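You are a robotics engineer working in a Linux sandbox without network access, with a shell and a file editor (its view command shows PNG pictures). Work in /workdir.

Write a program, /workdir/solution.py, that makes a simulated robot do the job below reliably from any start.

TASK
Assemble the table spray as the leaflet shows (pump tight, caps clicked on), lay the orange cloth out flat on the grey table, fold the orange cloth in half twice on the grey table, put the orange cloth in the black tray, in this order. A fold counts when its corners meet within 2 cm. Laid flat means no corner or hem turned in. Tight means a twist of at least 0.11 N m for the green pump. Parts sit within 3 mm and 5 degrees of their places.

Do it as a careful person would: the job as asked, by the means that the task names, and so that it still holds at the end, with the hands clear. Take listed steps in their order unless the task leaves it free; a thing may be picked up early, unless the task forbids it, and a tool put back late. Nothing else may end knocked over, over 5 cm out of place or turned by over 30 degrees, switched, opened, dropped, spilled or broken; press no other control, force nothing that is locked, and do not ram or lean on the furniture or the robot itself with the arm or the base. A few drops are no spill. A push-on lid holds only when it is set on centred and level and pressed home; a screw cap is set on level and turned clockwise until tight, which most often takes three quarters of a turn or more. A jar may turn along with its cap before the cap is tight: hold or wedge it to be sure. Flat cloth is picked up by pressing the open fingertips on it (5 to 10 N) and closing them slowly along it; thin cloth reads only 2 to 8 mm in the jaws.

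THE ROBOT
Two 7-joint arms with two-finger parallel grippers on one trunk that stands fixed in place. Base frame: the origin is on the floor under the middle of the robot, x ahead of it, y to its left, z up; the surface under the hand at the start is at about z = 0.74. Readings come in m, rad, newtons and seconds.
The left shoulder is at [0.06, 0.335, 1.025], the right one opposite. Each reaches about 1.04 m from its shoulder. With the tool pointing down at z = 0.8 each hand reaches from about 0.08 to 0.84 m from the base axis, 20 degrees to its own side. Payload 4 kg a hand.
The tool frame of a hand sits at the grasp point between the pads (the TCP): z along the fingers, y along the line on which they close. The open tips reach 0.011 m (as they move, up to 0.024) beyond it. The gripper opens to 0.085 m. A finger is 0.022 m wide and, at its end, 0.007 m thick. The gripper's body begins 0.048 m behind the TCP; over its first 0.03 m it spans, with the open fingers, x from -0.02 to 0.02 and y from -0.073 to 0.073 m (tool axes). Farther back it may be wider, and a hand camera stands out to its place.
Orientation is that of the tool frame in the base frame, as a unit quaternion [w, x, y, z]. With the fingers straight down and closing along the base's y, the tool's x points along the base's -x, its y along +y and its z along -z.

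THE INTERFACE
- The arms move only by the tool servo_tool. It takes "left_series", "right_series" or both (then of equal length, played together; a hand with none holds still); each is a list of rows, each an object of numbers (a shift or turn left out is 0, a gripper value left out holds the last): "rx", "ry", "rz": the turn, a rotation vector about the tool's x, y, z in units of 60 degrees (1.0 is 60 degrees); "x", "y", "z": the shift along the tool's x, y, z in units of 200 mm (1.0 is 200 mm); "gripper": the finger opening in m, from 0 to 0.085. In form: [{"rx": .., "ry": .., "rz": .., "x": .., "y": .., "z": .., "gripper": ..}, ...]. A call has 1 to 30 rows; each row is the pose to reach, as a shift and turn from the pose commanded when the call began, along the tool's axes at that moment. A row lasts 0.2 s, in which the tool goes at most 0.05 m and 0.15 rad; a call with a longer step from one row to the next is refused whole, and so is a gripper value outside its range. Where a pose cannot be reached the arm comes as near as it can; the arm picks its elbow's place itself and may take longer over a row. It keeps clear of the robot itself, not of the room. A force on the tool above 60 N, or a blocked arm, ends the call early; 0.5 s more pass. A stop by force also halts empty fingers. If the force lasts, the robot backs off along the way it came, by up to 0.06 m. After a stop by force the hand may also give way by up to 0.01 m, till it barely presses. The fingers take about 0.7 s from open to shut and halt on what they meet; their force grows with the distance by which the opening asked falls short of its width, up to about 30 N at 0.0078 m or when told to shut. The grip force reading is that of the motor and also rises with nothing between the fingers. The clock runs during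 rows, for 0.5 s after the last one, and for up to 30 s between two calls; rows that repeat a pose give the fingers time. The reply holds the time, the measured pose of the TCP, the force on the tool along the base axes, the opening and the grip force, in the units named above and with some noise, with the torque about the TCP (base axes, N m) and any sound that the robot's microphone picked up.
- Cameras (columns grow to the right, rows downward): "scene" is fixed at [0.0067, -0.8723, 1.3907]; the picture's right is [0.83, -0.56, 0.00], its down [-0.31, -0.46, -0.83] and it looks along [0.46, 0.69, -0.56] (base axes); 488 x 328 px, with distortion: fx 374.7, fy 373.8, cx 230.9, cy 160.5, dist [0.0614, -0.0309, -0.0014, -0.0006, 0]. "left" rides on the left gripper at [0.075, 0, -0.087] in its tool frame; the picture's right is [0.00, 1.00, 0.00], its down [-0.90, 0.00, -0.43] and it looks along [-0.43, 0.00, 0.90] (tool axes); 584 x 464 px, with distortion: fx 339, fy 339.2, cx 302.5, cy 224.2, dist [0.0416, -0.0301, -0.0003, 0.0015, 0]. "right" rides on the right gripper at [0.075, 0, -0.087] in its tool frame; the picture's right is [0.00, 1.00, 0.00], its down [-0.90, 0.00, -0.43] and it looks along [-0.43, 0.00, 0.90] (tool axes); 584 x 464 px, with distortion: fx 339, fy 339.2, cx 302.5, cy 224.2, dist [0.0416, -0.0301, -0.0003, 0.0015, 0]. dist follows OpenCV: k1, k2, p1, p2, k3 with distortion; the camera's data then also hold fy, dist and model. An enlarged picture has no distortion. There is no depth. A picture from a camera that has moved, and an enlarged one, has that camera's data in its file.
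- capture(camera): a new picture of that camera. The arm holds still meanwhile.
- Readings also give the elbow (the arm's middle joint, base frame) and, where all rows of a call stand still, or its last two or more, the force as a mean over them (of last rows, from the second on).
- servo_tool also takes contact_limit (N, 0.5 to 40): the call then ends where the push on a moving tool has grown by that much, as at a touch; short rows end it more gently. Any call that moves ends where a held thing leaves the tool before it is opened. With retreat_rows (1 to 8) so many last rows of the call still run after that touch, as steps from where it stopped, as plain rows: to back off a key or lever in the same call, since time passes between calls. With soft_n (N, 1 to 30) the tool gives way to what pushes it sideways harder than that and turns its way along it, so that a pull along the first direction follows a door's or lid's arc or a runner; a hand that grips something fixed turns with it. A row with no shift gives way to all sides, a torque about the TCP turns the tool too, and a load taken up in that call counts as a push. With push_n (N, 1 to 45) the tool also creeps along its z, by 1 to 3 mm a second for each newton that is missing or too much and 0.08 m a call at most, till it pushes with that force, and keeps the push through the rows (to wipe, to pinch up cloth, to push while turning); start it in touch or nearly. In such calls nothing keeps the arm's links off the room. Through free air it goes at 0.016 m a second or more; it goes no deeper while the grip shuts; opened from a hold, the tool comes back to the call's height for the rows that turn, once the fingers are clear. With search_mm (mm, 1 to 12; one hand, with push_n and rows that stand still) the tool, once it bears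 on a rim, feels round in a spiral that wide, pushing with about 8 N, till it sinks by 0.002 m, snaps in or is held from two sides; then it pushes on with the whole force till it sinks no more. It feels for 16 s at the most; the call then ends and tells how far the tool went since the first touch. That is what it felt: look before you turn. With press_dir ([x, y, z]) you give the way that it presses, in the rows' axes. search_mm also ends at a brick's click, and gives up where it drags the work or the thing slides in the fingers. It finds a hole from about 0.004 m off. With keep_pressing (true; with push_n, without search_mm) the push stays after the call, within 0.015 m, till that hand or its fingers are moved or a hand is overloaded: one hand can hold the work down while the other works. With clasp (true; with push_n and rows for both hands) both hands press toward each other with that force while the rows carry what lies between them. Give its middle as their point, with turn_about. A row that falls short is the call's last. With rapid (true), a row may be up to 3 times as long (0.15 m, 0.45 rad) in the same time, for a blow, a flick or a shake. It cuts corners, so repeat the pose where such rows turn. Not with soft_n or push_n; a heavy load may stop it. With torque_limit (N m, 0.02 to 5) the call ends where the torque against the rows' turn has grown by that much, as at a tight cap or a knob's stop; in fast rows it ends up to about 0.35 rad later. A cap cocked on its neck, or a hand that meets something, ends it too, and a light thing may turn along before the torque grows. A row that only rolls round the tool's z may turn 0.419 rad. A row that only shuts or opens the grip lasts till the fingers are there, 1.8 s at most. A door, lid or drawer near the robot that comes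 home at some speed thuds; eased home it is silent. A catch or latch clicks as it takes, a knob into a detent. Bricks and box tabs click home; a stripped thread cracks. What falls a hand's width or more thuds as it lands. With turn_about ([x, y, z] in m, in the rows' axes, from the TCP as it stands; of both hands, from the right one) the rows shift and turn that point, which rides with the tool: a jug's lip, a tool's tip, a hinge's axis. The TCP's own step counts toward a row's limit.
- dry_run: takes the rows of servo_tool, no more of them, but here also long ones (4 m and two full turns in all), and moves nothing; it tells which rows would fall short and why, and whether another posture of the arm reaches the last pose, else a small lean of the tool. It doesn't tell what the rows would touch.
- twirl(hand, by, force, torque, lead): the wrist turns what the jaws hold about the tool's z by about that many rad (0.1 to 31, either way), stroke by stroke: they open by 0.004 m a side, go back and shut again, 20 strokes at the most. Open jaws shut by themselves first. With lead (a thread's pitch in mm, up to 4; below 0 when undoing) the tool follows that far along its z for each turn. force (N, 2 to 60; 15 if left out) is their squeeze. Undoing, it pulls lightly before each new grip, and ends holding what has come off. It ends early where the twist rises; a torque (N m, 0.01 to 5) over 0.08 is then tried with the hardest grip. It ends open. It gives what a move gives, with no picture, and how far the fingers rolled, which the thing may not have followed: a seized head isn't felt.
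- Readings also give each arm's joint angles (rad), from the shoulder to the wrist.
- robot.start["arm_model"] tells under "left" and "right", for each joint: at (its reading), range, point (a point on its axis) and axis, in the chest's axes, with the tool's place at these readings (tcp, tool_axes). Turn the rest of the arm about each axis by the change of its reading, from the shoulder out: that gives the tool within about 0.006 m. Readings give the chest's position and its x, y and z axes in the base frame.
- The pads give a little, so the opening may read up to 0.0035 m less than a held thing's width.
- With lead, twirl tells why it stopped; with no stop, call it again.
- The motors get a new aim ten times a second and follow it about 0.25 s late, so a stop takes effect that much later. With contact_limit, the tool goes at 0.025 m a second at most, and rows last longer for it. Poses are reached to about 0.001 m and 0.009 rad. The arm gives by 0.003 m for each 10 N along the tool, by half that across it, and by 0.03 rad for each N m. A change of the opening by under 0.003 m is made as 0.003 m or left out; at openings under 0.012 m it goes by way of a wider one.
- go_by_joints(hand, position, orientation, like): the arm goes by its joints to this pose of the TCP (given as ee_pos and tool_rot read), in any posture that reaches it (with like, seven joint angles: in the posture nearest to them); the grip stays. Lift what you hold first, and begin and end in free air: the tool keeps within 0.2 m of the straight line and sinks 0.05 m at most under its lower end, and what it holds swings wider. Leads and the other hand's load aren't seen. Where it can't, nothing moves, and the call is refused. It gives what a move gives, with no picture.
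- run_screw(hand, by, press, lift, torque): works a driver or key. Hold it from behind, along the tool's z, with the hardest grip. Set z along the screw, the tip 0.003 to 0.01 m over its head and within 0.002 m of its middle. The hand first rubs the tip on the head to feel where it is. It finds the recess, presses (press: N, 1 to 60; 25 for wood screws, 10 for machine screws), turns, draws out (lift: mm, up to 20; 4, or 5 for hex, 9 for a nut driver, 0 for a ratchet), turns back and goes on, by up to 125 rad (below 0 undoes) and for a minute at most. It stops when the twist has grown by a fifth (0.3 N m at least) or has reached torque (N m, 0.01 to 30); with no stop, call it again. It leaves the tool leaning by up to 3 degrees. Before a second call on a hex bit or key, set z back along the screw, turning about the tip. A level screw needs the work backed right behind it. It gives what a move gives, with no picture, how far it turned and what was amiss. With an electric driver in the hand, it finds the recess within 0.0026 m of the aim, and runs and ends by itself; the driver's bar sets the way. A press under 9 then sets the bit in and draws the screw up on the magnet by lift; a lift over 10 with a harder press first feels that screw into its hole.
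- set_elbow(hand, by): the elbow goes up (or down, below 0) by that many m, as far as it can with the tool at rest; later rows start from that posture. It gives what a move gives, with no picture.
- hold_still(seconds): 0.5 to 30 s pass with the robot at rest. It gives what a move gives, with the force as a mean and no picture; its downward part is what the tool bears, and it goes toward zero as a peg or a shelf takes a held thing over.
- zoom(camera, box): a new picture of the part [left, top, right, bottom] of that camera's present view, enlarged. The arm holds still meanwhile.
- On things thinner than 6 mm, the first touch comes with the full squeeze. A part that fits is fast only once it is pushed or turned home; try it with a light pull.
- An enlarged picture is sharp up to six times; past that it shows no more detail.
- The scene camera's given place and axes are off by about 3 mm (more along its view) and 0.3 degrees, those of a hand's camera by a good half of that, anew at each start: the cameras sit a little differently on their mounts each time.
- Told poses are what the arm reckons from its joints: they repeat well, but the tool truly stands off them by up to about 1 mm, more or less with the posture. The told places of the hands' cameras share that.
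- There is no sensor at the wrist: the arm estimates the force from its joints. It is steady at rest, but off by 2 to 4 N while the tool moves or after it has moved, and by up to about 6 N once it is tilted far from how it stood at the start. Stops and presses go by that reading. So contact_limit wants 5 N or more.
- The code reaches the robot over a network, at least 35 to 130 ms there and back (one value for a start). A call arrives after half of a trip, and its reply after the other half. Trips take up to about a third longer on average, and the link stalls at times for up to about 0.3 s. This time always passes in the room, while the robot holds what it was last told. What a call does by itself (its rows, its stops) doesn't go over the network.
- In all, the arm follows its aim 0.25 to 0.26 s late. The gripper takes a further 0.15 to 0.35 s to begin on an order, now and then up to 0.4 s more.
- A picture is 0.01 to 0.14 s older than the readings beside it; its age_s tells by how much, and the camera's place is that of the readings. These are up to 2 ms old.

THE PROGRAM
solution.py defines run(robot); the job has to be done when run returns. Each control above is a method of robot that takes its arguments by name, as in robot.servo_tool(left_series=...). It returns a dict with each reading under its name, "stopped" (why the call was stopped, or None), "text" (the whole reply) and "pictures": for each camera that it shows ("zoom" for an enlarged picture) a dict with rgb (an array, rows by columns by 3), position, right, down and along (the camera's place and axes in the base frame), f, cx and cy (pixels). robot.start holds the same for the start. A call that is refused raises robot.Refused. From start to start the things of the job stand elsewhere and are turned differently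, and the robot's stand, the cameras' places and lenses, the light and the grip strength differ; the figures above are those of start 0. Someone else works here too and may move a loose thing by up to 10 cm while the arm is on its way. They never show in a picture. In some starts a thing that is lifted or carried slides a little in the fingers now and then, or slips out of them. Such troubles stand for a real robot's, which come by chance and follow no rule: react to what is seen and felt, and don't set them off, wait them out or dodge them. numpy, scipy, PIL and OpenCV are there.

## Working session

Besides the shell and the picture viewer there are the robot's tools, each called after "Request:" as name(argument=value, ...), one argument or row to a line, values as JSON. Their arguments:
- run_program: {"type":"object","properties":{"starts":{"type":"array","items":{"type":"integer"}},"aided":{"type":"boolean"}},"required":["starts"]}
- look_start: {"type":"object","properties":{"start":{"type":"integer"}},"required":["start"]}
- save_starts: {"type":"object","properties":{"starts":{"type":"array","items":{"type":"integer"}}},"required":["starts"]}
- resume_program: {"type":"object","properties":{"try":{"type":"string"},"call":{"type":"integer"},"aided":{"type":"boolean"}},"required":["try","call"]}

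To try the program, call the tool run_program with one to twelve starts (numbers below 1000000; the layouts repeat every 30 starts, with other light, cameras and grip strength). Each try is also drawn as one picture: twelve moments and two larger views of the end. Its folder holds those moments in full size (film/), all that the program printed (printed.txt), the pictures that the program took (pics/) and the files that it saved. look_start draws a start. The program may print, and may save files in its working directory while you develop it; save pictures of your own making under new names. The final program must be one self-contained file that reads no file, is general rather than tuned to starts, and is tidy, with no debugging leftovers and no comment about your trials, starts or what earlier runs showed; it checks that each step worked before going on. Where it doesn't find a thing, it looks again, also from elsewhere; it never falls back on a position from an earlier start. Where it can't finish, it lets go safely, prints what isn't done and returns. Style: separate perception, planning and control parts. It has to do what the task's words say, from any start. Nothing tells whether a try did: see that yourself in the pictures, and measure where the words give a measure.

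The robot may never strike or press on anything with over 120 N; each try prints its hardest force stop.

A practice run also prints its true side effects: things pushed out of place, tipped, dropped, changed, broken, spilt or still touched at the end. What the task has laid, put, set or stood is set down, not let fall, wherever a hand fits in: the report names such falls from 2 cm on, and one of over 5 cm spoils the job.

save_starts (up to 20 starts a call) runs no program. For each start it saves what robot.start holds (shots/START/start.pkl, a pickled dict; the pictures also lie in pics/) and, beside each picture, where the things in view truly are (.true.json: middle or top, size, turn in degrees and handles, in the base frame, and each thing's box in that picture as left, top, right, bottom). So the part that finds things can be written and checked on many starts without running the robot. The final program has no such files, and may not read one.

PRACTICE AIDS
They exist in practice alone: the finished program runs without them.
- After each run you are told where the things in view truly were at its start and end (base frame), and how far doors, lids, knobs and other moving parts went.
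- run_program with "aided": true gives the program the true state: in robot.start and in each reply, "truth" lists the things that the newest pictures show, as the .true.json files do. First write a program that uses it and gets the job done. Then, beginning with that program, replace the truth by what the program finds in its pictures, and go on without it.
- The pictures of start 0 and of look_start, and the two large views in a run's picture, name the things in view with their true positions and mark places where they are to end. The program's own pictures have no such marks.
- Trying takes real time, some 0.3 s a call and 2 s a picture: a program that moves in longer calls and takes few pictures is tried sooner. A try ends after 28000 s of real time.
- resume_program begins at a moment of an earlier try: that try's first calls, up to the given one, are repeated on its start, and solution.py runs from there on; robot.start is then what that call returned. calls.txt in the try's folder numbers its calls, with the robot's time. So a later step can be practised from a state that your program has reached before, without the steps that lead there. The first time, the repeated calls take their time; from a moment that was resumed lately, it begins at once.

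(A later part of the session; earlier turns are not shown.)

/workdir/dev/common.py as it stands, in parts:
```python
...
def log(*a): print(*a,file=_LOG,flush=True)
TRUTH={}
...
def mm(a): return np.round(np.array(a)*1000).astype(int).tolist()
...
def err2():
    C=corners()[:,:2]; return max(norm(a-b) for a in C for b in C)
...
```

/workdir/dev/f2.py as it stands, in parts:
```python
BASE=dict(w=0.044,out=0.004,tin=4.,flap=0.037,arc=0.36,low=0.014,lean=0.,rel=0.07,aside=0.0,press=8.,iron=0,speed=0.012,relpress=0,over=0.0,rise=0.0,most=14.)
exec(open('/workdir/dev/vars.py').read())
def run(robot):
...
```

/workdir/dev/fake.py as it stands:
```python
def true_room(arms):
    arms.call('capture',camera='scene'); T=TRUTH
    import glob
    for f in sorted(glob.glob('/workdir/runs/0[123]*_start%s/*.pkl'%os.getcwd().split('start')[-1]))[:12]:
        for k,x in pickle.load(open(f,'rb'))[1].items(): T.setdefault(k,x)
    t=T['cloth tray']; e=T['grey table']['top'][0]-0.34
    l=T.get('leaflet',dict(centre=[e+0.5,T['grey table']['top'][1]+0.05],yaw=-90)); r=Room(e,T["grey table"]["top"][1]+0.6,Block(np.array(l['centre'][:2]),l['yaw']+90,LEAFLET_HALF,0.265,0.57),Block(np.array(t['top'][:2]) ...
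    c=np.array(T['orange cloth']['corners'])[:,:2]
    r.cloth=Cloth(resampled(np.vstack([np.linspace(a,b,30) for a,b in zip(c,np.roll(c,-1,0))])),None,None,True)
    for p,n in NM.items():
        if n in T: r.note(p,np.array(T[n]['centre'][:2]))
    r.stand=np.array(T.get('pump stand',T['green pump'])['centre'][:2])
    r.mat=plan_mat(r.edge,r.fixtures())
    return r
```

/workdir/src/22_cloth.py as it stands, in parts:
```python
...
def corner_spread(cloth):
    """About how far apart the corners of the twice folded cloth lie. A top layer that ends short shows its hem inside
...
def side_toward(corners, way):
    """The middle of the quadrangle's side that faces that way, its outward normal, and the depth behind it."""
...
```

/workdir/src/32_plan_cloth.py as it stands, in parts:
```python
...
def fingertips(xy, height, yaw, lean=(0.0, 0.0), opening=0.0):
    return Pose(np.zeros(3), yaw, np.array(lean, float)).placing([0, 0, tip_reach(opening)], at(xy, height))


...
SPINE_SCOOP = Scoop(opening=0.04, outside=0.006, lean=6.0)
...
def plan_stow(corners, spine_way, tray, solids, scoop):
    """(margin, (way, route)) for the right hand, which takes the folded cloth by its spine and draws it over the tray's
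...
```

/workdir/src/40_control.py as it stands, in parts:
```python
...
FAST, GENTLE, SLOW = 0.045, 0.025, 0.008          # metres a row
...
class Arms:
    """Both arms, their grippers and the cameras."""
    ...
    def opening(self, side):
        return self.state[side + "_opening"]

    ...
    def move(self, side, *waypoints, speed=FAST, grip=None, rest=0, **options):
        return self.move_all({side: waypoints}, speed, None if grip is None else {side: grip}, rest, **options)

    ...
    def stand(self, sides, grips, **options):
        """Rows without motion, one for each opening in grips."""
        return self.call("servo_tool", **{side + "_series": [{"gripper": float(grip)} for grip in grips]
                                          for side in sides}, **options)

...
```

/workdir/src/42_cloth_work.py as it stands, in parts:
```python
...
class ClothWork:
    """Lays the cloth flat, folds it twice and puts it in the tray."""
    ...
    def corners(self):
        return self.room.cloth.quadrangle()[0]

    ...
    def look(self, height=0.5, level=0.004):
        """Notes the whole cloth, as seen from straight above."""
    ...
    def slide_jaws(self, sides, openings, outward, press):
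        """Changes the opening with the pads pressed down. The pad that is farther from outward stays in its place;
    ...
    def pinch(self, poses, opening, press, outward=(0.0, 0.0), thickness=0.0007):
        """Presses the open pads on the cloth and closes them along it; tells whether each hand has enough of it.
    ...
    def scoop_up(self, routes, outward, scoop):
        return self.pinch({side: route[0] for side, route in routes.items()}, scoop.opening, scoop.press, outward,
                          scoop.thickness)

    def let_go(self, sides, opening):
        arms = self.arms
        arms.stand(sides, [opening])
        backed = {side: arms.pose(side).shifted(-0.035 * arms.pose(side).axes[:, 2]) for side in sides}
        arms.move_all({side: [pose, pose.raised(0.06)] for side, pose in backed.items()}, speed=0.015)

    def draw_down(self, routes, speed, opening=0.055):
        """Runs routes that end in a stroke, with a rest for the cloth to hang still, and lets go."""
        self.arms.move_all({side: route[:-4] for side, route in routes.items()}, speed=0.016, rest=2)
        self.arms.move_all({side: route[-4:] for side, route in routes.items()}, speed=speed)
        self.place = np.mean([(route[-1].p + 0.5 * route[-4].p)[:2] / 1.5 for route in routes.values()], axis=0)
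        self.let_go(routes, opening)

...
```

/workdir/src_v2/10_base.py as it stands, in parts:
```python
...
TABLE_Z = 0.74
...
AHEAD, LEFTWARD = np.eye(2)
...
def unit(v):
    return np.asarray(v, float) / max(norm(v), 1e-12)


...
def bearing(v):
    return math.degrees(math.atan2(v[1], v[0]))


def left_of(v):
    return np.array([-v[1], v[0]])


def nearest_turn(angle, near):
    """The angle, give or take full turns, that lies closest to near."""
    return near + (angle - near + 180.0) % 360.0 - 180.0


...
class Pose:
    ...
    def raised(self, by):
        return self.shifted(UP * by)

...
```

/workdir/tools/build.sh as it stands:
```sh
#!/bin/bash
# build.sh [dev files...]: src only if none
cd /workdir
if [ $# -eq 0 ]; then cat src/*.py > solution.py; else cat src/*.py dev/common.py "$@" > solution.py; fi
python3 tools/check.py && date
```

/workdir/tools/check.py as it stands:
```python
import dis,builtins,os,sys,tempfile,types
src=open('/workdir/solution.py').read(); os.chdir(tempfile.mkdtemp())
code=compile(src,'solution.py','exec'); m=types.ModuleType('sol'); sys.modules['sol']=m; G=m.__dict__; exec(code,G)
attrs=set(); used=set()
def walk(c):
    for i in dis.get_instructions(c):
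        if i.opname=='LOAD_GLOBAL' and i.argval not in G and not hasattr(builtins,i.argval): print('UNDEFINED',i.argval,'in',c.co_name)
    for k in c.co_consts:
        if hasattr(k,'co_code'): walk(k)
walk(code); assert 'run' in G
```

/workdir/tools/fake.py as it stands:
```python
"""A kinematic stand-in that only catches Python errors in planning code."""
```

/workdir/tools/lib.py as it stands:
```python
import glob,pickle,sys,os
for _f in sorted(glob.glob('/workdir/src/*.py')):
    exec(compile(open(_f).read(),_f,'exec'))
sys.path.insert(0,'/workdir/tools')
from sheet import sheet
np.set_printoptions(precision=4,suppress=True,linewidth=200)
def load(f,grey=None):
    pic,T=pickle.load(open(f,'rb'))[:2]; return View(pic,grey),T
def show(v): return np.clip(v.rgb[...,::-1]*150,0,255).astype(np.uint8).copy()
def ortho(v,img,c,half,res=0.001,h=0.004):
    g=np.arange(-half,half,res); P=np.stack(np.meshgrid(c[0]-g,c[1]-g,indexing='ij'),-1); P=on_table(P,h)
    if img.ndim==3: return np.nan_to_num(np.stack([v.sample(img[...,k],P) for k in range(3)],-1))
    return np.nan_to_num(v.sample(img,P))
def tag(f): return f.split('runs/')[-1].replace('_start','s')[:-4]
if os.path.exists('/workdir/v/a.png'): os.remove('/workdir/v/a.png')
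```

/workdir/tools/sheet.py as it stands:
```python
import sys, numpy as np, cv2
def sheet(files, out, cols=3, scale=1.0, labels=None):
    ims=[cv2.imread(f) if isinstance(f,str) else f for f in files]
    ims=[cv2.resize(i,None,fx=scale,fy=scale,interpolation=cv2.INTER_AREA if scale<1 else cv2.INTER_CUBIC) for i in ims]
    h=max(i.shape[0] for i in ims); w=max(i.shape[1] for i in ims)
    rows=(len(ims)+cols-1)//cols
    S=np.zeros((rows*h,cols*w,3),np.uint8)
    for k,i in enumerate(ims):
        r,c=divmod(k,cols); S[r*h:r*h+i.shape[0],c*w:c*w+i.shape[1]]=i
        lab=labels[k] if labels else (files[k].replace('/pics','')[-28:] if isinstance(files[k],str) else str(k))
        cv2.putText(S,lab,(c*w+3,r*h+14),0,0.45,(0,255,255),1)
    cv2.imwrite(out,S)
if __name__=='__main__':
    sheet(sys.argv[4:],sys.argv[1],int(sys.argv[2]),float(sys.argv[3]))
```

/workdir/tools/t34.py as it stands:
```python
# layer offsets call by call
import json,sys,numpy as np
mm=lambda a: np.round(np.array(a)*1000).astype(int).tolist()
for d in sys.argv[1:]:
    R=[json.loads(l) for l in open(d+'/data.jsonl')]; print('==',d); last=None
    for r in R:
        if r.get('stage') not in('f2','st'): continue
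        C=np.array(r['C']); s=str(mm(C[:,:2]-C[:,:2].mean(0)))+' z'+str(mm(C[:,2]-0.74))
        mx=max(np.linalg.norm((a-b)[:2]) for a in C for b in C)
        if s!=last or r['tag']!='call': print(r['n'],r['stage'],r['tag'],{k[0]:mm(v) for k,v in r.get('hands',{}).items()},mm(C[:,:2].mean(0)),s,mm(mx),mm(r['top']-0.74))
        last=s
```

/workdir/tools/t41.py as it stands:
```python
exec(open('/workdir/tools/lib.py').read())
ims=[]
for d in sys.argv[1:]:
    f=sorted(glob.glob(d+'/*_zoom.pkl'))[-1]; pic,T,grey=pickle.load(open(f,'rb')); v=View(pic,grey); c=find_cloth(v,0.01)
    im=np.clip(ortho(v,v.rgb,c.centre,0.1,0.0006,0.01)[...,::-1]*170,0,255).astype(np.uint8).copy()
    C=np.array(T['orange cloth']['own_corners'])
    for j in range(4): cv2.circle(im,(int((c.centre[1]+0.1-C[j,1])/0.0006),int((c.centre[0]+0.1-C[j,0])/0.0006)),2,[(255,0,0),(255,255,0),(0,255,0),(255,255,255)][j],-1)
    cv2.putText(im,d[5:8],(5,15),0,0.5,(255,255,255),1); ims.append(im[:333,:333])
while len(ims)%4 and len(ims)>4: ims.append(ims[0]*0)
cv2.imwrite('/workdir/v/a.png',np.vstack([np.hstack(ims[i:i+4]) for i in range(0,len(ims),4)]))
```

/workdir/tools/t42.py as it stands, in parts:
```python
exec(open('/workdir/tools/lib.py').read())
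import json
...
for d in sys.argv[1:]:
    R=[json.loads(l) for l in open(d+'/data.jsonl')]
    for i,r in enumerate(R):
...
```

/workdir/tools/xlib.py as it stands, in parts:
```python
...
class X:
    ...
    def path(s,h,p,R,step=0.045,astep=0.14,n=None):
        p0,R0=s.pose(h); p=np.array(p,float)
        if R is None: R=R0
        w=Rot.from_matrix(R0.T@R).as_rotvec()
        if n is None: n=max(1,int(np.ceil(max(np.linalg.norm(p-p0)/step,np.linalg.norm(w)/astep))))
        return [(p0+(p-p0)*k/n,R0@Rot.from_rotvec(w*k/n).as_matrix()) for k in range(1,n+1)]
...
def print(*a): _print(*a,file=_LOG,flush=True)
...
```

```bash
cd /workdir && cat > dev/f3.py <<'E'
BASE=dict(w=0.055,press=10.,aside=0.0,bias=0.0025,hang=0.125,stroke=0.184,speed=0.011,rel=0.03,lean=0.,low=0.012,marks=None,stow=1)
exec(open('/workdir/dev/vars.py').read())
def report(tag,way,op,o,*x):
    C=corners(); d=C[o,:2]-C[o[0],:2]
    log('RESULT',tag,*x,'max',mm(err2()),'lag',mm(d@way),'side',mm(d@op),'z',mm(C[o,2]-TABLE_Z),'top',mm(TRUTH['orange cloth']['top_z']-TABLE_Z))
def run(robot):
    arms=Arms(robot); room=true_room(arms); W=ClothWork(arms,room)
    k=(int(os.path.basename(os.getcwd())[:3])-K0)%len(VARS); v=dict(BASE,**VARS[k]); log('RESULT',VARS[k])
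    try:
        CTX.update(stage='f1'); W.look(0.44,0.005); Q=W.corners; C0=corners(); CTX.update(stage='f2')
        (e1,outward,_),(e2,onward,_)=side_toward(Q,-LEFTWARD),side_toward(Q,LEFTWARD)
        way=unit(e1-e2); op=left_of(way)*np.sign(left_of(way)@(C0[:,:2].mean(0)-Q.mean(0)))
        mid=(e1+e2)/2+op*v['aside']; first=mid-way*v['bias']; yaw=nearest_turn(bearing(left_of(way)),180); yaw=yaw if abs(yaw-180)<90 else yaw-180*np.sign(yaw-180)
        L,H,a=v['stroke'],v['hang'],v['lean']; end=mid+way*0.055
        route=[fingertips(first,0.0,yaw,opening=v['w']),fingertips(first,0.03,yaw),fingertips(first,H+0.04,yaw)]+[fingertips(end-way*b,h,yaw,-way*l) for b,h,l in ((L,H+0.04,0),(L,H+0.02,0),(L-0.045,H-0.016,a*0.4),(0.028,v['low']+0.01,a),(0,v['low'],a))]
        if W.pinch({'right':route[0]},v['w'],v['press']):
            jaws=arms.opening('right')
            W.draw_down({'right':route[1:]},v['speed'],v['rel']); W.place=mid; c=W.look(0.32,0.01)
            report('f2',way,op,ORD,'jaws',mm(jaws),'est',mm(min(.099,corner_spread(c))))
            if v['stow']:
                CTX.update(stage='st'); W.spine=way; sc=SPINE_SCOOP
                margin,(w2,route)=plan_stow(W.corners,W.spine,room.tray,W.solids,sc)
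                if v['marks']:
                    e=route[-1].p[:2]; h0=v['marks'][0][1]
                    route=route[:2]+[route[2].raised(h0-0.07)]+[fingertips(e-w2*b,h,route[-1].yaw) for b,h in v['marks']]
                if W.scoop_up({'right':route},side_toward(W.corners,W.spine)[1],sc):
                    jaws=arms.opening('right')
                    arms.move("right",*route[1:4],speed=0.016,rest=2); arms.move("right",*route[4:],speed=SLOW)
                    arms.stand(["right"],[0.0]*5,push_n=4.0)
                    W.slide_jaws(["right"],[*np.arange(0.013,sc.opening,0.004),sc.opening,sc.opening],w2,4.0); W.let_go(["right"],sc.opening)
                    W.place=room.tray.xy; c=W.look(0.32,0.012)
                    report('st',w2,left_of(w2)*np.sign(left_of(way)@op),ORD,'jaws',mm(jaws),'est',mm(min(.099,corner_spread(c))),mm((c.centre-room.tray.xy)@w2))
    except Exception: log('FAILED',traceback.format_exc())
E
cat > dev/vars.py <<'E'
K0=56; ORD=[0,1,2,3]
HANG=((0.2,0.16),(0.15,0.135),(0.08,0.085),(0.025,0.028),(0.0,0.012))
VARS=[dict(lean=45.,bias=0.004),dict(bias=0.008,marks=HANG),dict(lean=30.,bias=0.006,stroke=0.23,marks=((0.14,0.165),(0.14,0.14),(0.1,0.105),(0.025,0.028),(0.0,0.012)))]
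E
tools/build.sh dev/fake.py dev/f3.py
```

```text
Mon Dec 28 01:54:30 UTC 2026
```

Request:
resume_program(
  try="023_start60",
  call=75,
  aided=true,
)

```text
start 60: the program ran to its end; ended at 281 s after 32 calls; force stops 0; side effects: none; picture: runs/056_start60/film.png
truly, at the start (base frame, m): white mister bottle middle [0.606, 0.162, 0.803], turned 129.0 degrees; yellow neck ring middle [0.31, 0.251, 0.744], turned -175.0 degrees; green pump middle [0.382, 0.122, 0.809], turned -86.0 degrees; spray button middle [0.574, 0.002, 0.748], turned -99.0 degrees; blue cover middle [0.37, 0.218, 0.756], turned -163.0 degrees; orange cloth middle [0.363, -0.079, 0.756], its own corners [[0.446, -0.025, 0.745], [0.416, -0.119, 0.743], [0.431, -0.186, 0.744], [0.214, -0.052, 0.76]], 33% lying open; grey table top [0.53, -0.11, 0.74], turned -90.0 degrees; cloth tray top [0.375, -0.45, 0.744], turned -102.0 degrees; pump stand middle [0.382, 0.122, 0.786], turned -86.0 degrees; black tray middle [0.375, -0.45, 0.755], turned -102.0 degrees; leaflet middle [0.764, -0.021, 0.873], turned -92.0 degrees
truly, at the end (base frame, m): white mister bottle middle [0.606, 0.162, 0.803], turned 129.0 degrees; yellow neck ring middle [0.31, 0.251, 0.744], turned -175.0 degrees; green pump middle [0.382, 0.122, 0.809], turned -86.0 degrees; spray button middle [0.578, 0.01, 0.748], turned -117.0 degrees; blue cover middle [0.37, 0.218, 0.756], turned -163.0 degrees; orange cloth middle [0.38, -0.448, 0.751], its own corners [[0.319, -0.365, 0.751], [0.333, -0.362, 0.751], [0.336, -0.361, 0.752], [0.331, -0.364, 0.754]], 26% lying open; grey table top [0.53, -0.11, 0.74], turned -90.0 degrees; cloth tray top [0.375, -0.45, 0.744], turned -102.0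 degrees; black tray middle [0.375, -0.45, 0.755], turned -102.0 degrees
```

Request:
resume_program(
  try="023_start60",
  call=75,
  aided=true,
)

```text
start 60: the program ran to its end; ended at 271 s after 31 calls; force stops 0; side effects: none; picture: runs/057_start60/film.png
truly, at the start (base frame, m): white mister bottle middle [0.606, 0.162, 0.803], turned 129.0 degrees; yellow neck ring middle [0.31, 0.251, 0.744], turned -175.0 degrees; green pump middle [0.382, 0.122, 0.809], turned -86.0 degrees; spray button middle [0.574, 0.002, 0.748], turned -99.0 degrees; blue cover middle [0.37, 0.218, 0.756], turned -163.0 degrees; orange cloth middle [0.363, -0.079, 0.756], its own corners [[0.446, -0.025, 0.745], [0.416, -0.119, 0.743], [0.431, -0.186, 0.744], [0.214, -0.052, 0.76]], 33% lying open; grey table top [0.53, -0.11, 0.74], turned -90.0 degrees; cloth tray top [0.375, -0.45, 0.744], turned -102.0 degrees; pump stand middle [0.382, 0.122, 0.786], turned -86.0 degrees; black tray middle [0.375, -0.45, 0.755], turned -102.0 degrees; leaflet middle [0.764, -0.021, 0.873], turned -92.0 degrees
truly, at the end (base frame, m): white mister bottle middle [0.606, 0.162, 0.803], turned 129.0 degrees; yellow neck ring middle [0.31, 0.251, 0.744], turned -175.0 degrees; green pump middle [0.382, 0.122, 0.809], turned -86.0 degrees; spray button middle [0.578, 0.01, 0.748], turned -117.0 degrees; blue cover middle [0.37, 0.218, 0.756], turned -163.0 degrees; orange cloth middle [0.38, -0.449, 0.751], its own corners [[0.315, -0.375, 0.75], [0.337, -0.353, 0.751], [0.35, -0.352, 0.749], [0.353, -0.362, 0.752]], 28% lying open; grey table top [0.53, -0.11, 0.74], turned -90.0 degrees; cloth tray top [0.375, -0.45, 0.744], turned -102.0 degrees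; black tray middle [0.375, -0.45, 0.755], turned -102.0 degrees
```

Request:
resume_program(
  try="023_start60",
  call=75,
  aided=true,
)

```text
start 60: the program ran to its end; ended at 277 s after 30 calls; force stops 0; side effects: none; picture: runs/058_start60/film.png
truly, at the start (base frame, m): white mister bottle middle [0.606, 0.162, 0.803], turned 129.0 degrees; yellow neck ring middle [0.31, 0.251, 0.744], turned -175.0 degrees; green pump middle [0.382, 0.122, 0.809], turned -86.0 degrees; spray button middle [0.574, 0.002, 0.748], turned -99.0 degrees; blue cover middle [0.37, 0.218, 0.756], turned -163.0 degrees; orange cloth middle [0.363, -0.079, 0.756], its own corners [[0.446, -0.025, 0.745], [0.416, -0.119, 0.743], [0.431, -0.186, 0.744], [0.214, -0.052, 0.76]], 33% lying open; grey table top [0.53, -0.11, 0.74], turned -90.0 degrees; cloth tray top [0.375, -0.45, 0.744], turned -102.0 degrees; pump stand middle [0.382, 0.122, 0.786], turned -86.0 degrees; black tray middle [0.375, -0.45, 0.755], turned -102.0 degrees; leaflet middle [0.764, -0.021, 0.873], turned -92.0 degrees
truly, at the end (base frame, m): white mister bottle middle [0.606, 0.162, 0.803], turned 129.0 degrees; yellow neck ring middle [0.31, 0.251, 0.744], turned -175.0 degrees; green pump middle [0.382, 0.122, 0.809], turned -86.0 degrees; spray button middle [0.578, 0.01, 0.748], turned -117.0 degrees; blue cover middle [0.37, 0.218, 0.756], turned -163.0 degrees; orange cloth middle [0.374, -0.448, 0.752], its own corners [[0.307, -0.372, 0.751], [0.328, -0.36, 0.75], [0.334, -0.358, 0.75], [0.342, -0.358, 0.753]], 27% lying open; grey table top [0.53, -0.11, 0.74], turned -90.0 degrees; cloth tray top [0.375, -0.45, 0.744], turned -102.0 degrees; black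 tray middle [0.375, -0.45, 0.755], turned -102.0 degrees
```

```bash
cd /workdir; grep -h -E "^(RESULT|FAILED)" runs/05[678]*/log.txt
```

```text
RESULT {'lean': 45.0, 'bias': 0.004}
RESULT f2 jaws 7 est 19 max 21 lag [0, -12, -16, -14] side [0, -12, -14, -6] z [6, 5, 6, 8] top 32
RESULT st jaws 6 est 29 0 max 17 lag [0, -6, -7, -3] side [0, -13, -16, -12] z [11, 11, 12, 14] top 42
RESULT {'bias': 0.008, 'marks': ((0.2, 0.16), (0.15, 0.135), (0.08, 0.085), (0.025, 0.028), (0.0, 0.012))}
RESULT f2 jaws 5 est 38 max 60 lag [0, -42, -47, -39] side [0, -21, -36, -38] z [7, 7, 3, 6] top 32
RESULT st jaws 5 est 43 -2 max 42 lag [0, -26, -30, -21] side [0, -17, -29, -34] z [10, 11, 9, 12] top 37
RESULT {'lean': 30.0, 'bias': 0.006, 'stroke': 0.23, 'marks': ((0.14, 0.165), (0.14, 0.14), (0.1, 0.105), (0.025, 0.028), (0.0, 0.012))}
RESULT f2 jaws 7 est 26 max 19 lag [0, -8, -13, -13] side [0, -11, -14, -8] z [7, 5, 6, 9] top 31
RESULT st jaws 6 est 48 0 max 38 lag [0, -16, -19, -21] side [0, -18, -23, -31] z [11, 10, 10, 13] top 40
```

```bash
cd /workdir && sed -i "s/for d in sys.argv\[1:\]:/for f in [f for d in sys.argv[1:] for f in sorted(glob.glob(d+'\/*_zoom.pkl'))[1:]]:/; s/f=sorted(glob.glob(d+'\/\*_zoom.pkl'))\[-1\]; /d=f; /" tools/t41.py && python3 tools/t41.py runs/05[678]*; python3 tools/t34.py runs/05[678]* | grep -E "^(==|1[0-4] )" | cut -c1-150
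```

```text
== runs/056_start60
10 f2 call {'r': [404, -115, 768, 7]} [332, -116] [[-3, -124], [3, -124], [4, 124], [-4, 124]] z[1, 1, 1, 2] 249 37
10 f2 pinched {} [332, -116] [[-3, -124], [3, -124], [4, 124], [-4, 124]] z[1, 1, 1, 2] 249 37
11 f2 call {'r': [405, 10, 924, 7]} [332, 16] [[-4, -1], [4, -3], [4, -1], [-4, 5]] z[40, 34, 35, 38] 10 185
12 f2 call {'r': [402, -192, 770, 7]} [332, -52] [[-8, -11], [4, 1], [6, 5], [-2, 4]] z[6, 5, 6, 8] 21 32
14 f2 call {'r': [402, -217, 855, 30]} [332, -52] [[-8, -11], [4, 1], [6, 5], [-2, 3]] z[6, 5, 6, 8] 21 32
== runs/057_start60
10 f2 call {'r': [404, -112, 767, 5]} [335, -114] [[-5, -127], [0, -128], [5, 127], [-1, 127]] z[1, 1, 1, 3] 255 34
10 f2 pinched {} [335, -114] [[-5, -127], [0, -128], [5, 127], [-1, 127]] z[1, 1, 1, 3] 255 34
11 f2 call {'r': [404, 10, 924, 4]} [338, 22] [[-17, -3], [-4, -1], [8, -5], [12, 8]] z[35, 21, 19, 30] 31 179
12 f2 call {'r': [401, -175, 778, 4]} [340, -46] [[-24, -32], [-3, 10], [13, 15], [14, 7]] z[7, 7, 3, 6] 60 41
== runs/058_start60
10 f2 call {'r': [404, -114, 768, 7]} [330, -115] [[-3, -122], [2, -123], [4, 123], [-3, 123]] z[1, 1, 1, 2] 246 36
10 f2 pinched {} [330, -115] [[-3, -122], [2, -123], [4, 123], [-3, 123]] z[1, 1, 1, 2] 246 36
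11 f2 call {'r': [405, 54, 925, 6]} [330, 58] [[-6, -2], [3, -1], [5, 1], [-2, 3]] z[41, 36, 36, 39] 10 186
12 f2 call {'r': [403, -186, 774, 6]} [330, -51] [[-9, -9], [3, -1], [6, 4], [1, 5]] z[7, 5, 6, 9] 19 32
13 f2 call {'r': [403, -186, 774, 30]} [329, -51] [[-8, -9], [3, -1], [6, 4], [0, 4]] z[7, 5, 6, 9] 19 30
```

View /workdir/v/a.png

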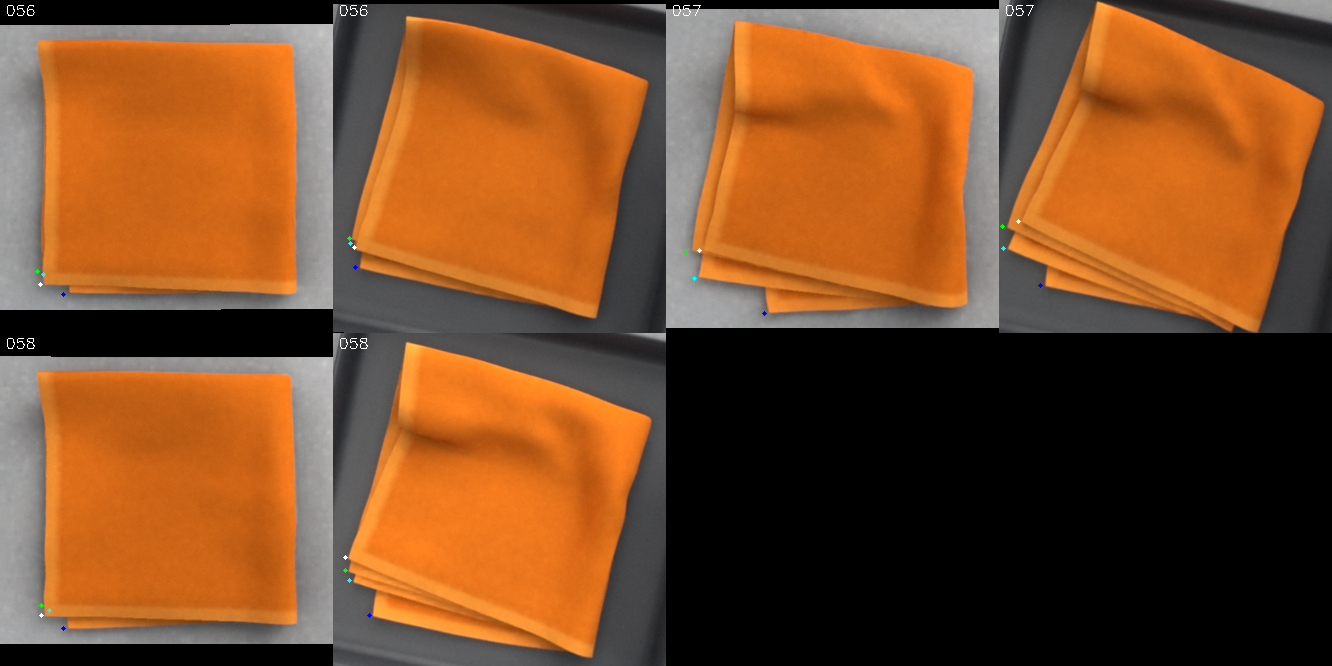

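```bash
cd /workdir && cat > tools/t43.py <<'E'
exec(open('/workdir/tools/lib.py').read())
import json
mm=lambda a: np.round(np.array(a)*1000).astype(int).tolist()
rows=[]
for d in sys.argv[1:]:
    R=[json.loads(l) for l in open(d+'/data.jsonl')]
    for i,r in enumerate(R):
        if r['tag']!='seenf2': continue
        j=i-1
        while not R[j]['tag'].startswith('seen'): j-=1
        k=j-1
        while not R[k]['tag'].startswith('seen'): k-=1
        b=R[j]; P=[n for n in range(j,i) if R[n]['tag']=='pinched']
        if not P or not R[P[-1]]['ok']: continue
        p=P[-1]; C0=np.array(b['C']); C=np.array(r['C']); out=np.array(r.get('spine',r.get('way'))); Q=np.array(b['quad'])
        op=left_of(out)*np.sign(left_of(out)@(C0[:,:2].mean(0)-Q.mean(0)))
        F=np.array(R[k]['C']); low=np.argsort(F[:,:2]@op)[:2]; up=np.argsort(F[:,:2]@op)[2:]
        if 'way1' in r: low,up=up,low
        lo=sorted(low,key=lambda a:C0[a,:2]@out); uu=sorted(up,key=lambda a:C0[a,:2]@out); o=[lo[0],uu[0],uu[1],lo[1]]
        def rel(X): X=np.array(X)[o]; return X[:,:2]-C0[o[:2],:2].mean(0)
        Pn=np.array(R[p]['C']); E=np.array(R[p+1]['C']); v=r.get('variant',r.get('knack'))
        side=list(R[p+1]['hands'])[0]; h=R[p+1]['hands'][side]; h0=R[p-1]['hands'][side]
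        lag=rel(C)@out
        rows.append((v['opening'],lag[3]-lag[2],f"{d[5:8]} {d[-3:]}/{r['n']} w{v['opening']} j{mm(R[p]['jaws'])[0]}>{mm(h[3])} pre {mm((C0[o[2],:2]-C0[o[3],:2])@out)} pinch {mm((Pn[o,:2]-C0[o,:2])@out)} z{mm(Pn[o[2:],2]-TABLE_Z)} | held {mm(rel(E)@out)} z{mm(E[o[2:],2]-TABLE_Z)} | end {mm(lag)} d {mm(lag[3]-lag[2])} side {mm(rel(C)@op)}".replace(', ',',')))
for *_,s in sorted(rows): print(s)
E
python3 tools/t43.py runs/054_*
```

```text
054 134/516 w0.044 j7>5 pre 0 pinch [5,5,0,0] z[1,1] | held [2,7,56,68] z[21,10] | end [1,0,-19,-14] d 5 side [-1,7,6,5]
054 121/361 w0.044 j5>5 pre -3 pinch [0,1,0,-7] z[5,4] | held [0,0,62,61] z[37,27] | end [-5,-4,-12,-4] d 9 side [-4,1,4,-9]
054 130/364 w0.044 j6>6 pre -2 pinch [3,2,0,0] z[6,1] | held [0,1,57,60] z[29,17] | end [0,1,-7,2] d 9 side [-1,1,-4,-5]
054 130/203 w0.044 j6>5 pre -2 pinch [0,0,-2,-4] z[5,1] | held [-3,-4,52,59] z[38,25] | end [-5,-6,-11,3] d 14 side [-5,1,2,-8]
054 127/216 w0.044 j8>5 pre 3 pinch [0,0,-6,-3] z[2,1] | held [-3,3,57,52] z[23,22] | end [-3,0,-16,2] d 19 side [6,-4,-1,10]
054 120/485 w0.052 j6>6 pre 2 pinch [0,0,-12,-15] z[8,1] | held [-2,2,73,71] z[27,19] | end [-2,2,-13,-5] d 8 side [-2,3,-4,-8]
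054 133/236 w0.052 j6>6 pre -4 pinch [1,1,-3,-5] z[1,1] | held [0,1,80,84] z[12,10] | end [0,1,-7,4] d 11 side [-4,5,8,1]
054 133/483 w0.052 j7>7 pre -1 pinch [0,0,-4,-6] z[1,1] | held [0,-2,66,64] z[11,13] | end [-1,-3,-5,10] d 16 side [-4,3,4,-7]
054 134/412 w0.052 j6>5 pre -4 pinch [0,1,-1,-5] z[8,1] | held [-2,-2,74,71] z[25,14] | end [-2,-2,-5,12] d 17 side [-3,4,0,-10]
054 121/192 w0.052 j6>5 pre 1 pinch [1,1,-7,-7] z[9,1] | held [-1,3,69,72] z[28,15] | end [-3,1,-2,17] d 19 side [-3,4,5,1]
054 135/281 w0.052 j6>4 pre 6 pinch [0,0,-10,-7] z[2,2] | held [-3,1,55,60] z[32,34] | end [-4,0,-2,18] d 21 side [-1,3,-4,4]
054 128/479 w0.052 j6>5 pre 5 pinch [0,0,-8,-3] z[11,1] | held [-6,4,62,60] z[22,22] | end [-6,4,-13,10] d 22 side [-1,4,-4,9]
054 128/319 w0.056 j8>5 pre -6 pinch [5,4,-3,-7] z[11,2] | held [6,2,74,85] z[19,10] | end [6,1,-8,-4] d 4 side [2,0,-4,-3]
054 120/292 w0.056 j6>6 pre -2 pinch [2,2,-6,-14] z[6,1] | held [2,1,79,77] z[20,11] | end [2,1,-13,-8] d 5 side [-1,3,0,-4]
054 122/496 w0.056 j6>6 pre -6 pinch [2,2,-12,-25] z[20,17] | held [5,-2,81,76] z[22,22] | end [5,-2,52,63] d 10 side [0,0,6,1]
054 136/375 w0.056 j5>6 pre 2 pinch [3,3,-22,-18] z[22,9] | held [-3,8,61,62] z[33,20] | end [-3,-1,-18,-8] d 11 side [4,5,-2,2]
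054 135/387 w0.056 j6>5 pre -2 pinch [4,4,-4,-8] z[7,3] | held [3,4,82,82] z[22,14] | end [3,4,-5,6] d 11 side [0,1,-1,-11]
054 122/426 w0.056 j6>6 pre -4 pinch [3,3,-1,-5] z[1,1] | held [3,2,81,85] z[17,11] | end [-1,-1,60,73] d 12 side [0,-5,2,0]
054 133/360 w0.056 j7>7 pre -4 pinch [2,3,-4,-6] z[1,2] | held [4,1,80,86] z[11,11] | end [4,1,57,71] d 13 side [-3,4,3,-7]
054 121/468 w0.056 j5>5 pre 1 pinch [5,4,-3,-11] z[1,1] | held [4,3,86,80] z[11,10] | end [4,3,-8,6] d 14 side [-3,4,6,-2]
054 134/240 w0.056 j6>6 pre -2 pinch [5,5,-2,-3] z[1,1] | held [5,2,84,86] z[16,10] | end [5,2,58,76] d 17 side [0,1,2,-4]
054 127/551 w0.056 j6>5 pre -1 pinch [0,0,-10,-9] z[4,1] | held [-2,0,77,87] z[18,11] | end [-2,0,-15,3] d 17 side [-1,1,-10,3]
054 122/303 w0.056 j5>5 pre 3 pinch [4,4,-12,-10] z[5,4] | held [1,5,78,72] z[17,19] | end [1,5,-14,4] d 18 side [-1,2,-8,-8]
054 135/596 w0.056 j7>7 pre -5 pinch [2,3,-6,-12] z[17,4] | held [5,0,66,87] z[17,14] | end [5,0,61,84] d 24 side [1,1,8,-12]
```

```bash
cd /workdir && ls && wc -l src/* && cat tools/build.sh && cat src/00_head* src/10_base* src/12_solids*
```

```text
__pycache__
dev
log.txt
pics
runs
shots
solution.py
src
src_old
src_v2
start0
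tools
v
    5 src/00_head.py
  115 src/10_base.py
   45 src/12_solids.py
   74 src/20_view.py
  151 src/22_cloth.py
   93 src/24_room.py
  120 src/26_parts.py
   46 src/28_survey.py
  111 src/30_planning.py
  304 src/32_plan_cloth.py
  107 src/34_plan_spray.py
  186 src/40_control.py
   56 src/41_survey.py
  227 src/42_cloth_work.py
  318 src/43_assembly.py
   16 src/50_job.py
 1974 total
#!/bin/bash
# build.sh [dev files...]: src only if none
cd /workdir
if [ $# -eq 0 ]; then cat src/*.py > solution.py; else cat src/*.py dev/common.py "$@" > solution.py; fi
python3 tools/check.py && date
"""Assembles the table spray, lays the cloth flat, folds it twice and puts it in the tray.

The file has four parts: geometry; perception, which turns pictures into places and shapes; planning, which turns
those into poses; and control, which moves the arms and checks each step before it goes on.
"""
import math
from dataclasses import dataclass, field, replace

import cv2
import numpy as np
from scipy import ndimage
from scipy.optimize import least_squares
from scipy.spatial.transform import Rotation

# ======================================================================================
# Geometry (base frame, metres; angles in degrees)
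# ======================================================================================

TABLE_Z = 0.74
SIDES = ("left", "right")
SHOULDER = {"left": np.array([0.06, 0.335, 1.025]), "right": np.array([0.06, -0.335, 1.025])}
WRIST_TO_TCP = 0.31
CAMERA_AT = np.array([0.075, 0.0, -0.087])
FINGERS_DOWN = np.diag([-1.0, 1.0, -1.0])
UP = np.array([0.0, 0.0, 1.0])
AHEAD, LEFTWARD = np.eye(2)


class Trouble(Exception):
    """A step did not work and cannot be mended."""


def norm(v):
    return float(np.linalg.norm(v))


def unit(v):
    return np.asarray(v, float) / max(norm(v), 1e-12)


def heading(angle):
    return np.array([math.cos(math.radians(angle)), math.sin(math.radians(angle))])


def bearing(v):
    return math.degrees(math.atan2(v[1], v[0]))


def left_of(v):
    return np.array([-v[1], v[0]])


def nearest_turn(angle, near):
    """The angle, give or take full turns, that lies closest to near."""
    return near + (angle - near + 180.0) % 360.0 - 180.0


def at(xy, height):
    """The point so high above the table."""
    return np.array([xy[0], xy[1], TABLE_Z + height])


def tip_reach(opening):
    """How far the fingertips stand out beyond the TCP: they swing on links."""
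    return math.sqrt(0.05715 ** 2 - (opening / 2 - 0.0052) ** 2) - 0.0322


def lean_matrix(lean):
    return Rotation.from_rotvec(np.radians([lean[1], -lean[0], 0.0])).as_matrix()


@dataclass(frozen=True)
class Pose:
    """A tool pose. At yaw 0 the hand's camera is on the robot's side. The fingers point
    away from straight down by the level vector lean."""
    p: np.ndarray
    yaw: float
    lean: np.ndarray = field(default_factory=lambda: np.zeros(2))

    @classmethod
    def from_reading(cls, position, quaternion):
        w, x, y, z = quaternion
        axes = Rotation.from_quat([x, y, z, w]).as_matrix()
        lean = unit(axes[:2, 2]) * math.degrees(math.atan2(norm(axes[:2, 2]), -axes[2, 2]))
        return cls(np.array(position, float), bearing(-(lean_matrix(lean).T @ axes)[:, 0]), lean)

    @property
    def axes(self):
        return lean_matrix(self.lean) @ Rotation.from_euler("z", self.yaw, degrees=True).as_matrix() @ FINGERS_DOWN

    @property
    def wrist(self):
        return self.p - WRIST_TO_TCP * self.axes[:, 2]

    def shifted(self, by):
        return replace(self, p=self.p + by)

    def raised(self, by):
        return self.shifted(UP * by)

    def at_z(self, z):
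        return self.raised(z - self.p[2])

    def placing(self, local, point):
        """This attitude, moved so that the tool-frame point local lies at point."""
        return replace(self, p=np.asarray(point, float) - self.axes @ local)

    def toward(self, other, share):
        return Pose(self.p + (other.p - self.p) * share, self.yaw + (other.yaw - self.yaw) * share,
                    self.lean + (other.lean - self.lean) * share)


def neutral_yaw(side, pose):
    """The yaw at which the last joint is in the middle of its range."""
    return bearing(pose.wrist - SHOULDER[side]) + 180.0


def wrist_roll(side, pose):
    return nearest_turn(pose.yaw - neutral_yaw(side, pose), 0.0)

@dataclass(frozen=True)
class Post:
    """An upright cylinder that stands on the table."""
    xy: np.ndarray
    radius: float
    height: float

    def distance(self, points):
        out = np.linalg.norm(points[:, :2] - self.xy, axis=1) - self.radius
        over = points[:, 2] - TABLE_Z - self.height
        return np.where((out > 0) & (over > 0), np.hypot(out, over), np.maximum(out, over))


@dataclass(frozen=True)
class Block:
    """A box that stands on the table; its side toward -angle leans back by slope for each unit of height."""
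    xy: np.ndarray
    angle: float
    half: tuple
    height: float
    slope: float = 0.0
    hollow: bool = False

    def distance(self, points):
        along = (points[:, :2] - self.xy) @ heading(self.angle)
        across = (points[:, :2] - self.xy) @ heading(self.angle + 90)
        rise = points[:, 2] - TABLE_Z
        front = (self.slope * rise - along - self.half[0]) / math.hypot(1.0, self.slope)
        gaps = np.array([np.maximum(front, along - self.half[0]), np.abs(across) - self.half[1]])
        level = np.where((gaps > 0).all(axis=0), np.hypot(*gaps), gaps.max(axis=0))
        return np.maximum(np.maximum(level, -0.003 - level) if self.hollow else level, rise - self.height)


@dataclass(frozen=True)
class Heap:
    """Something low with a convex outline (anticlockwise)."""
    hull: np.ndarray
    height: float

    def distance(self, points):
        outward = np.array([-left_of(unit(edge)) for edge in np.roll(self.hull, -1, axis=0) - self.hull])
        out = ((points[:, None, :2] - self.hull) * outward).sum(axis=2).max(axis=1)
        return np.maximum(out, points[:, 2] - TABLE_Z - self.height)
```

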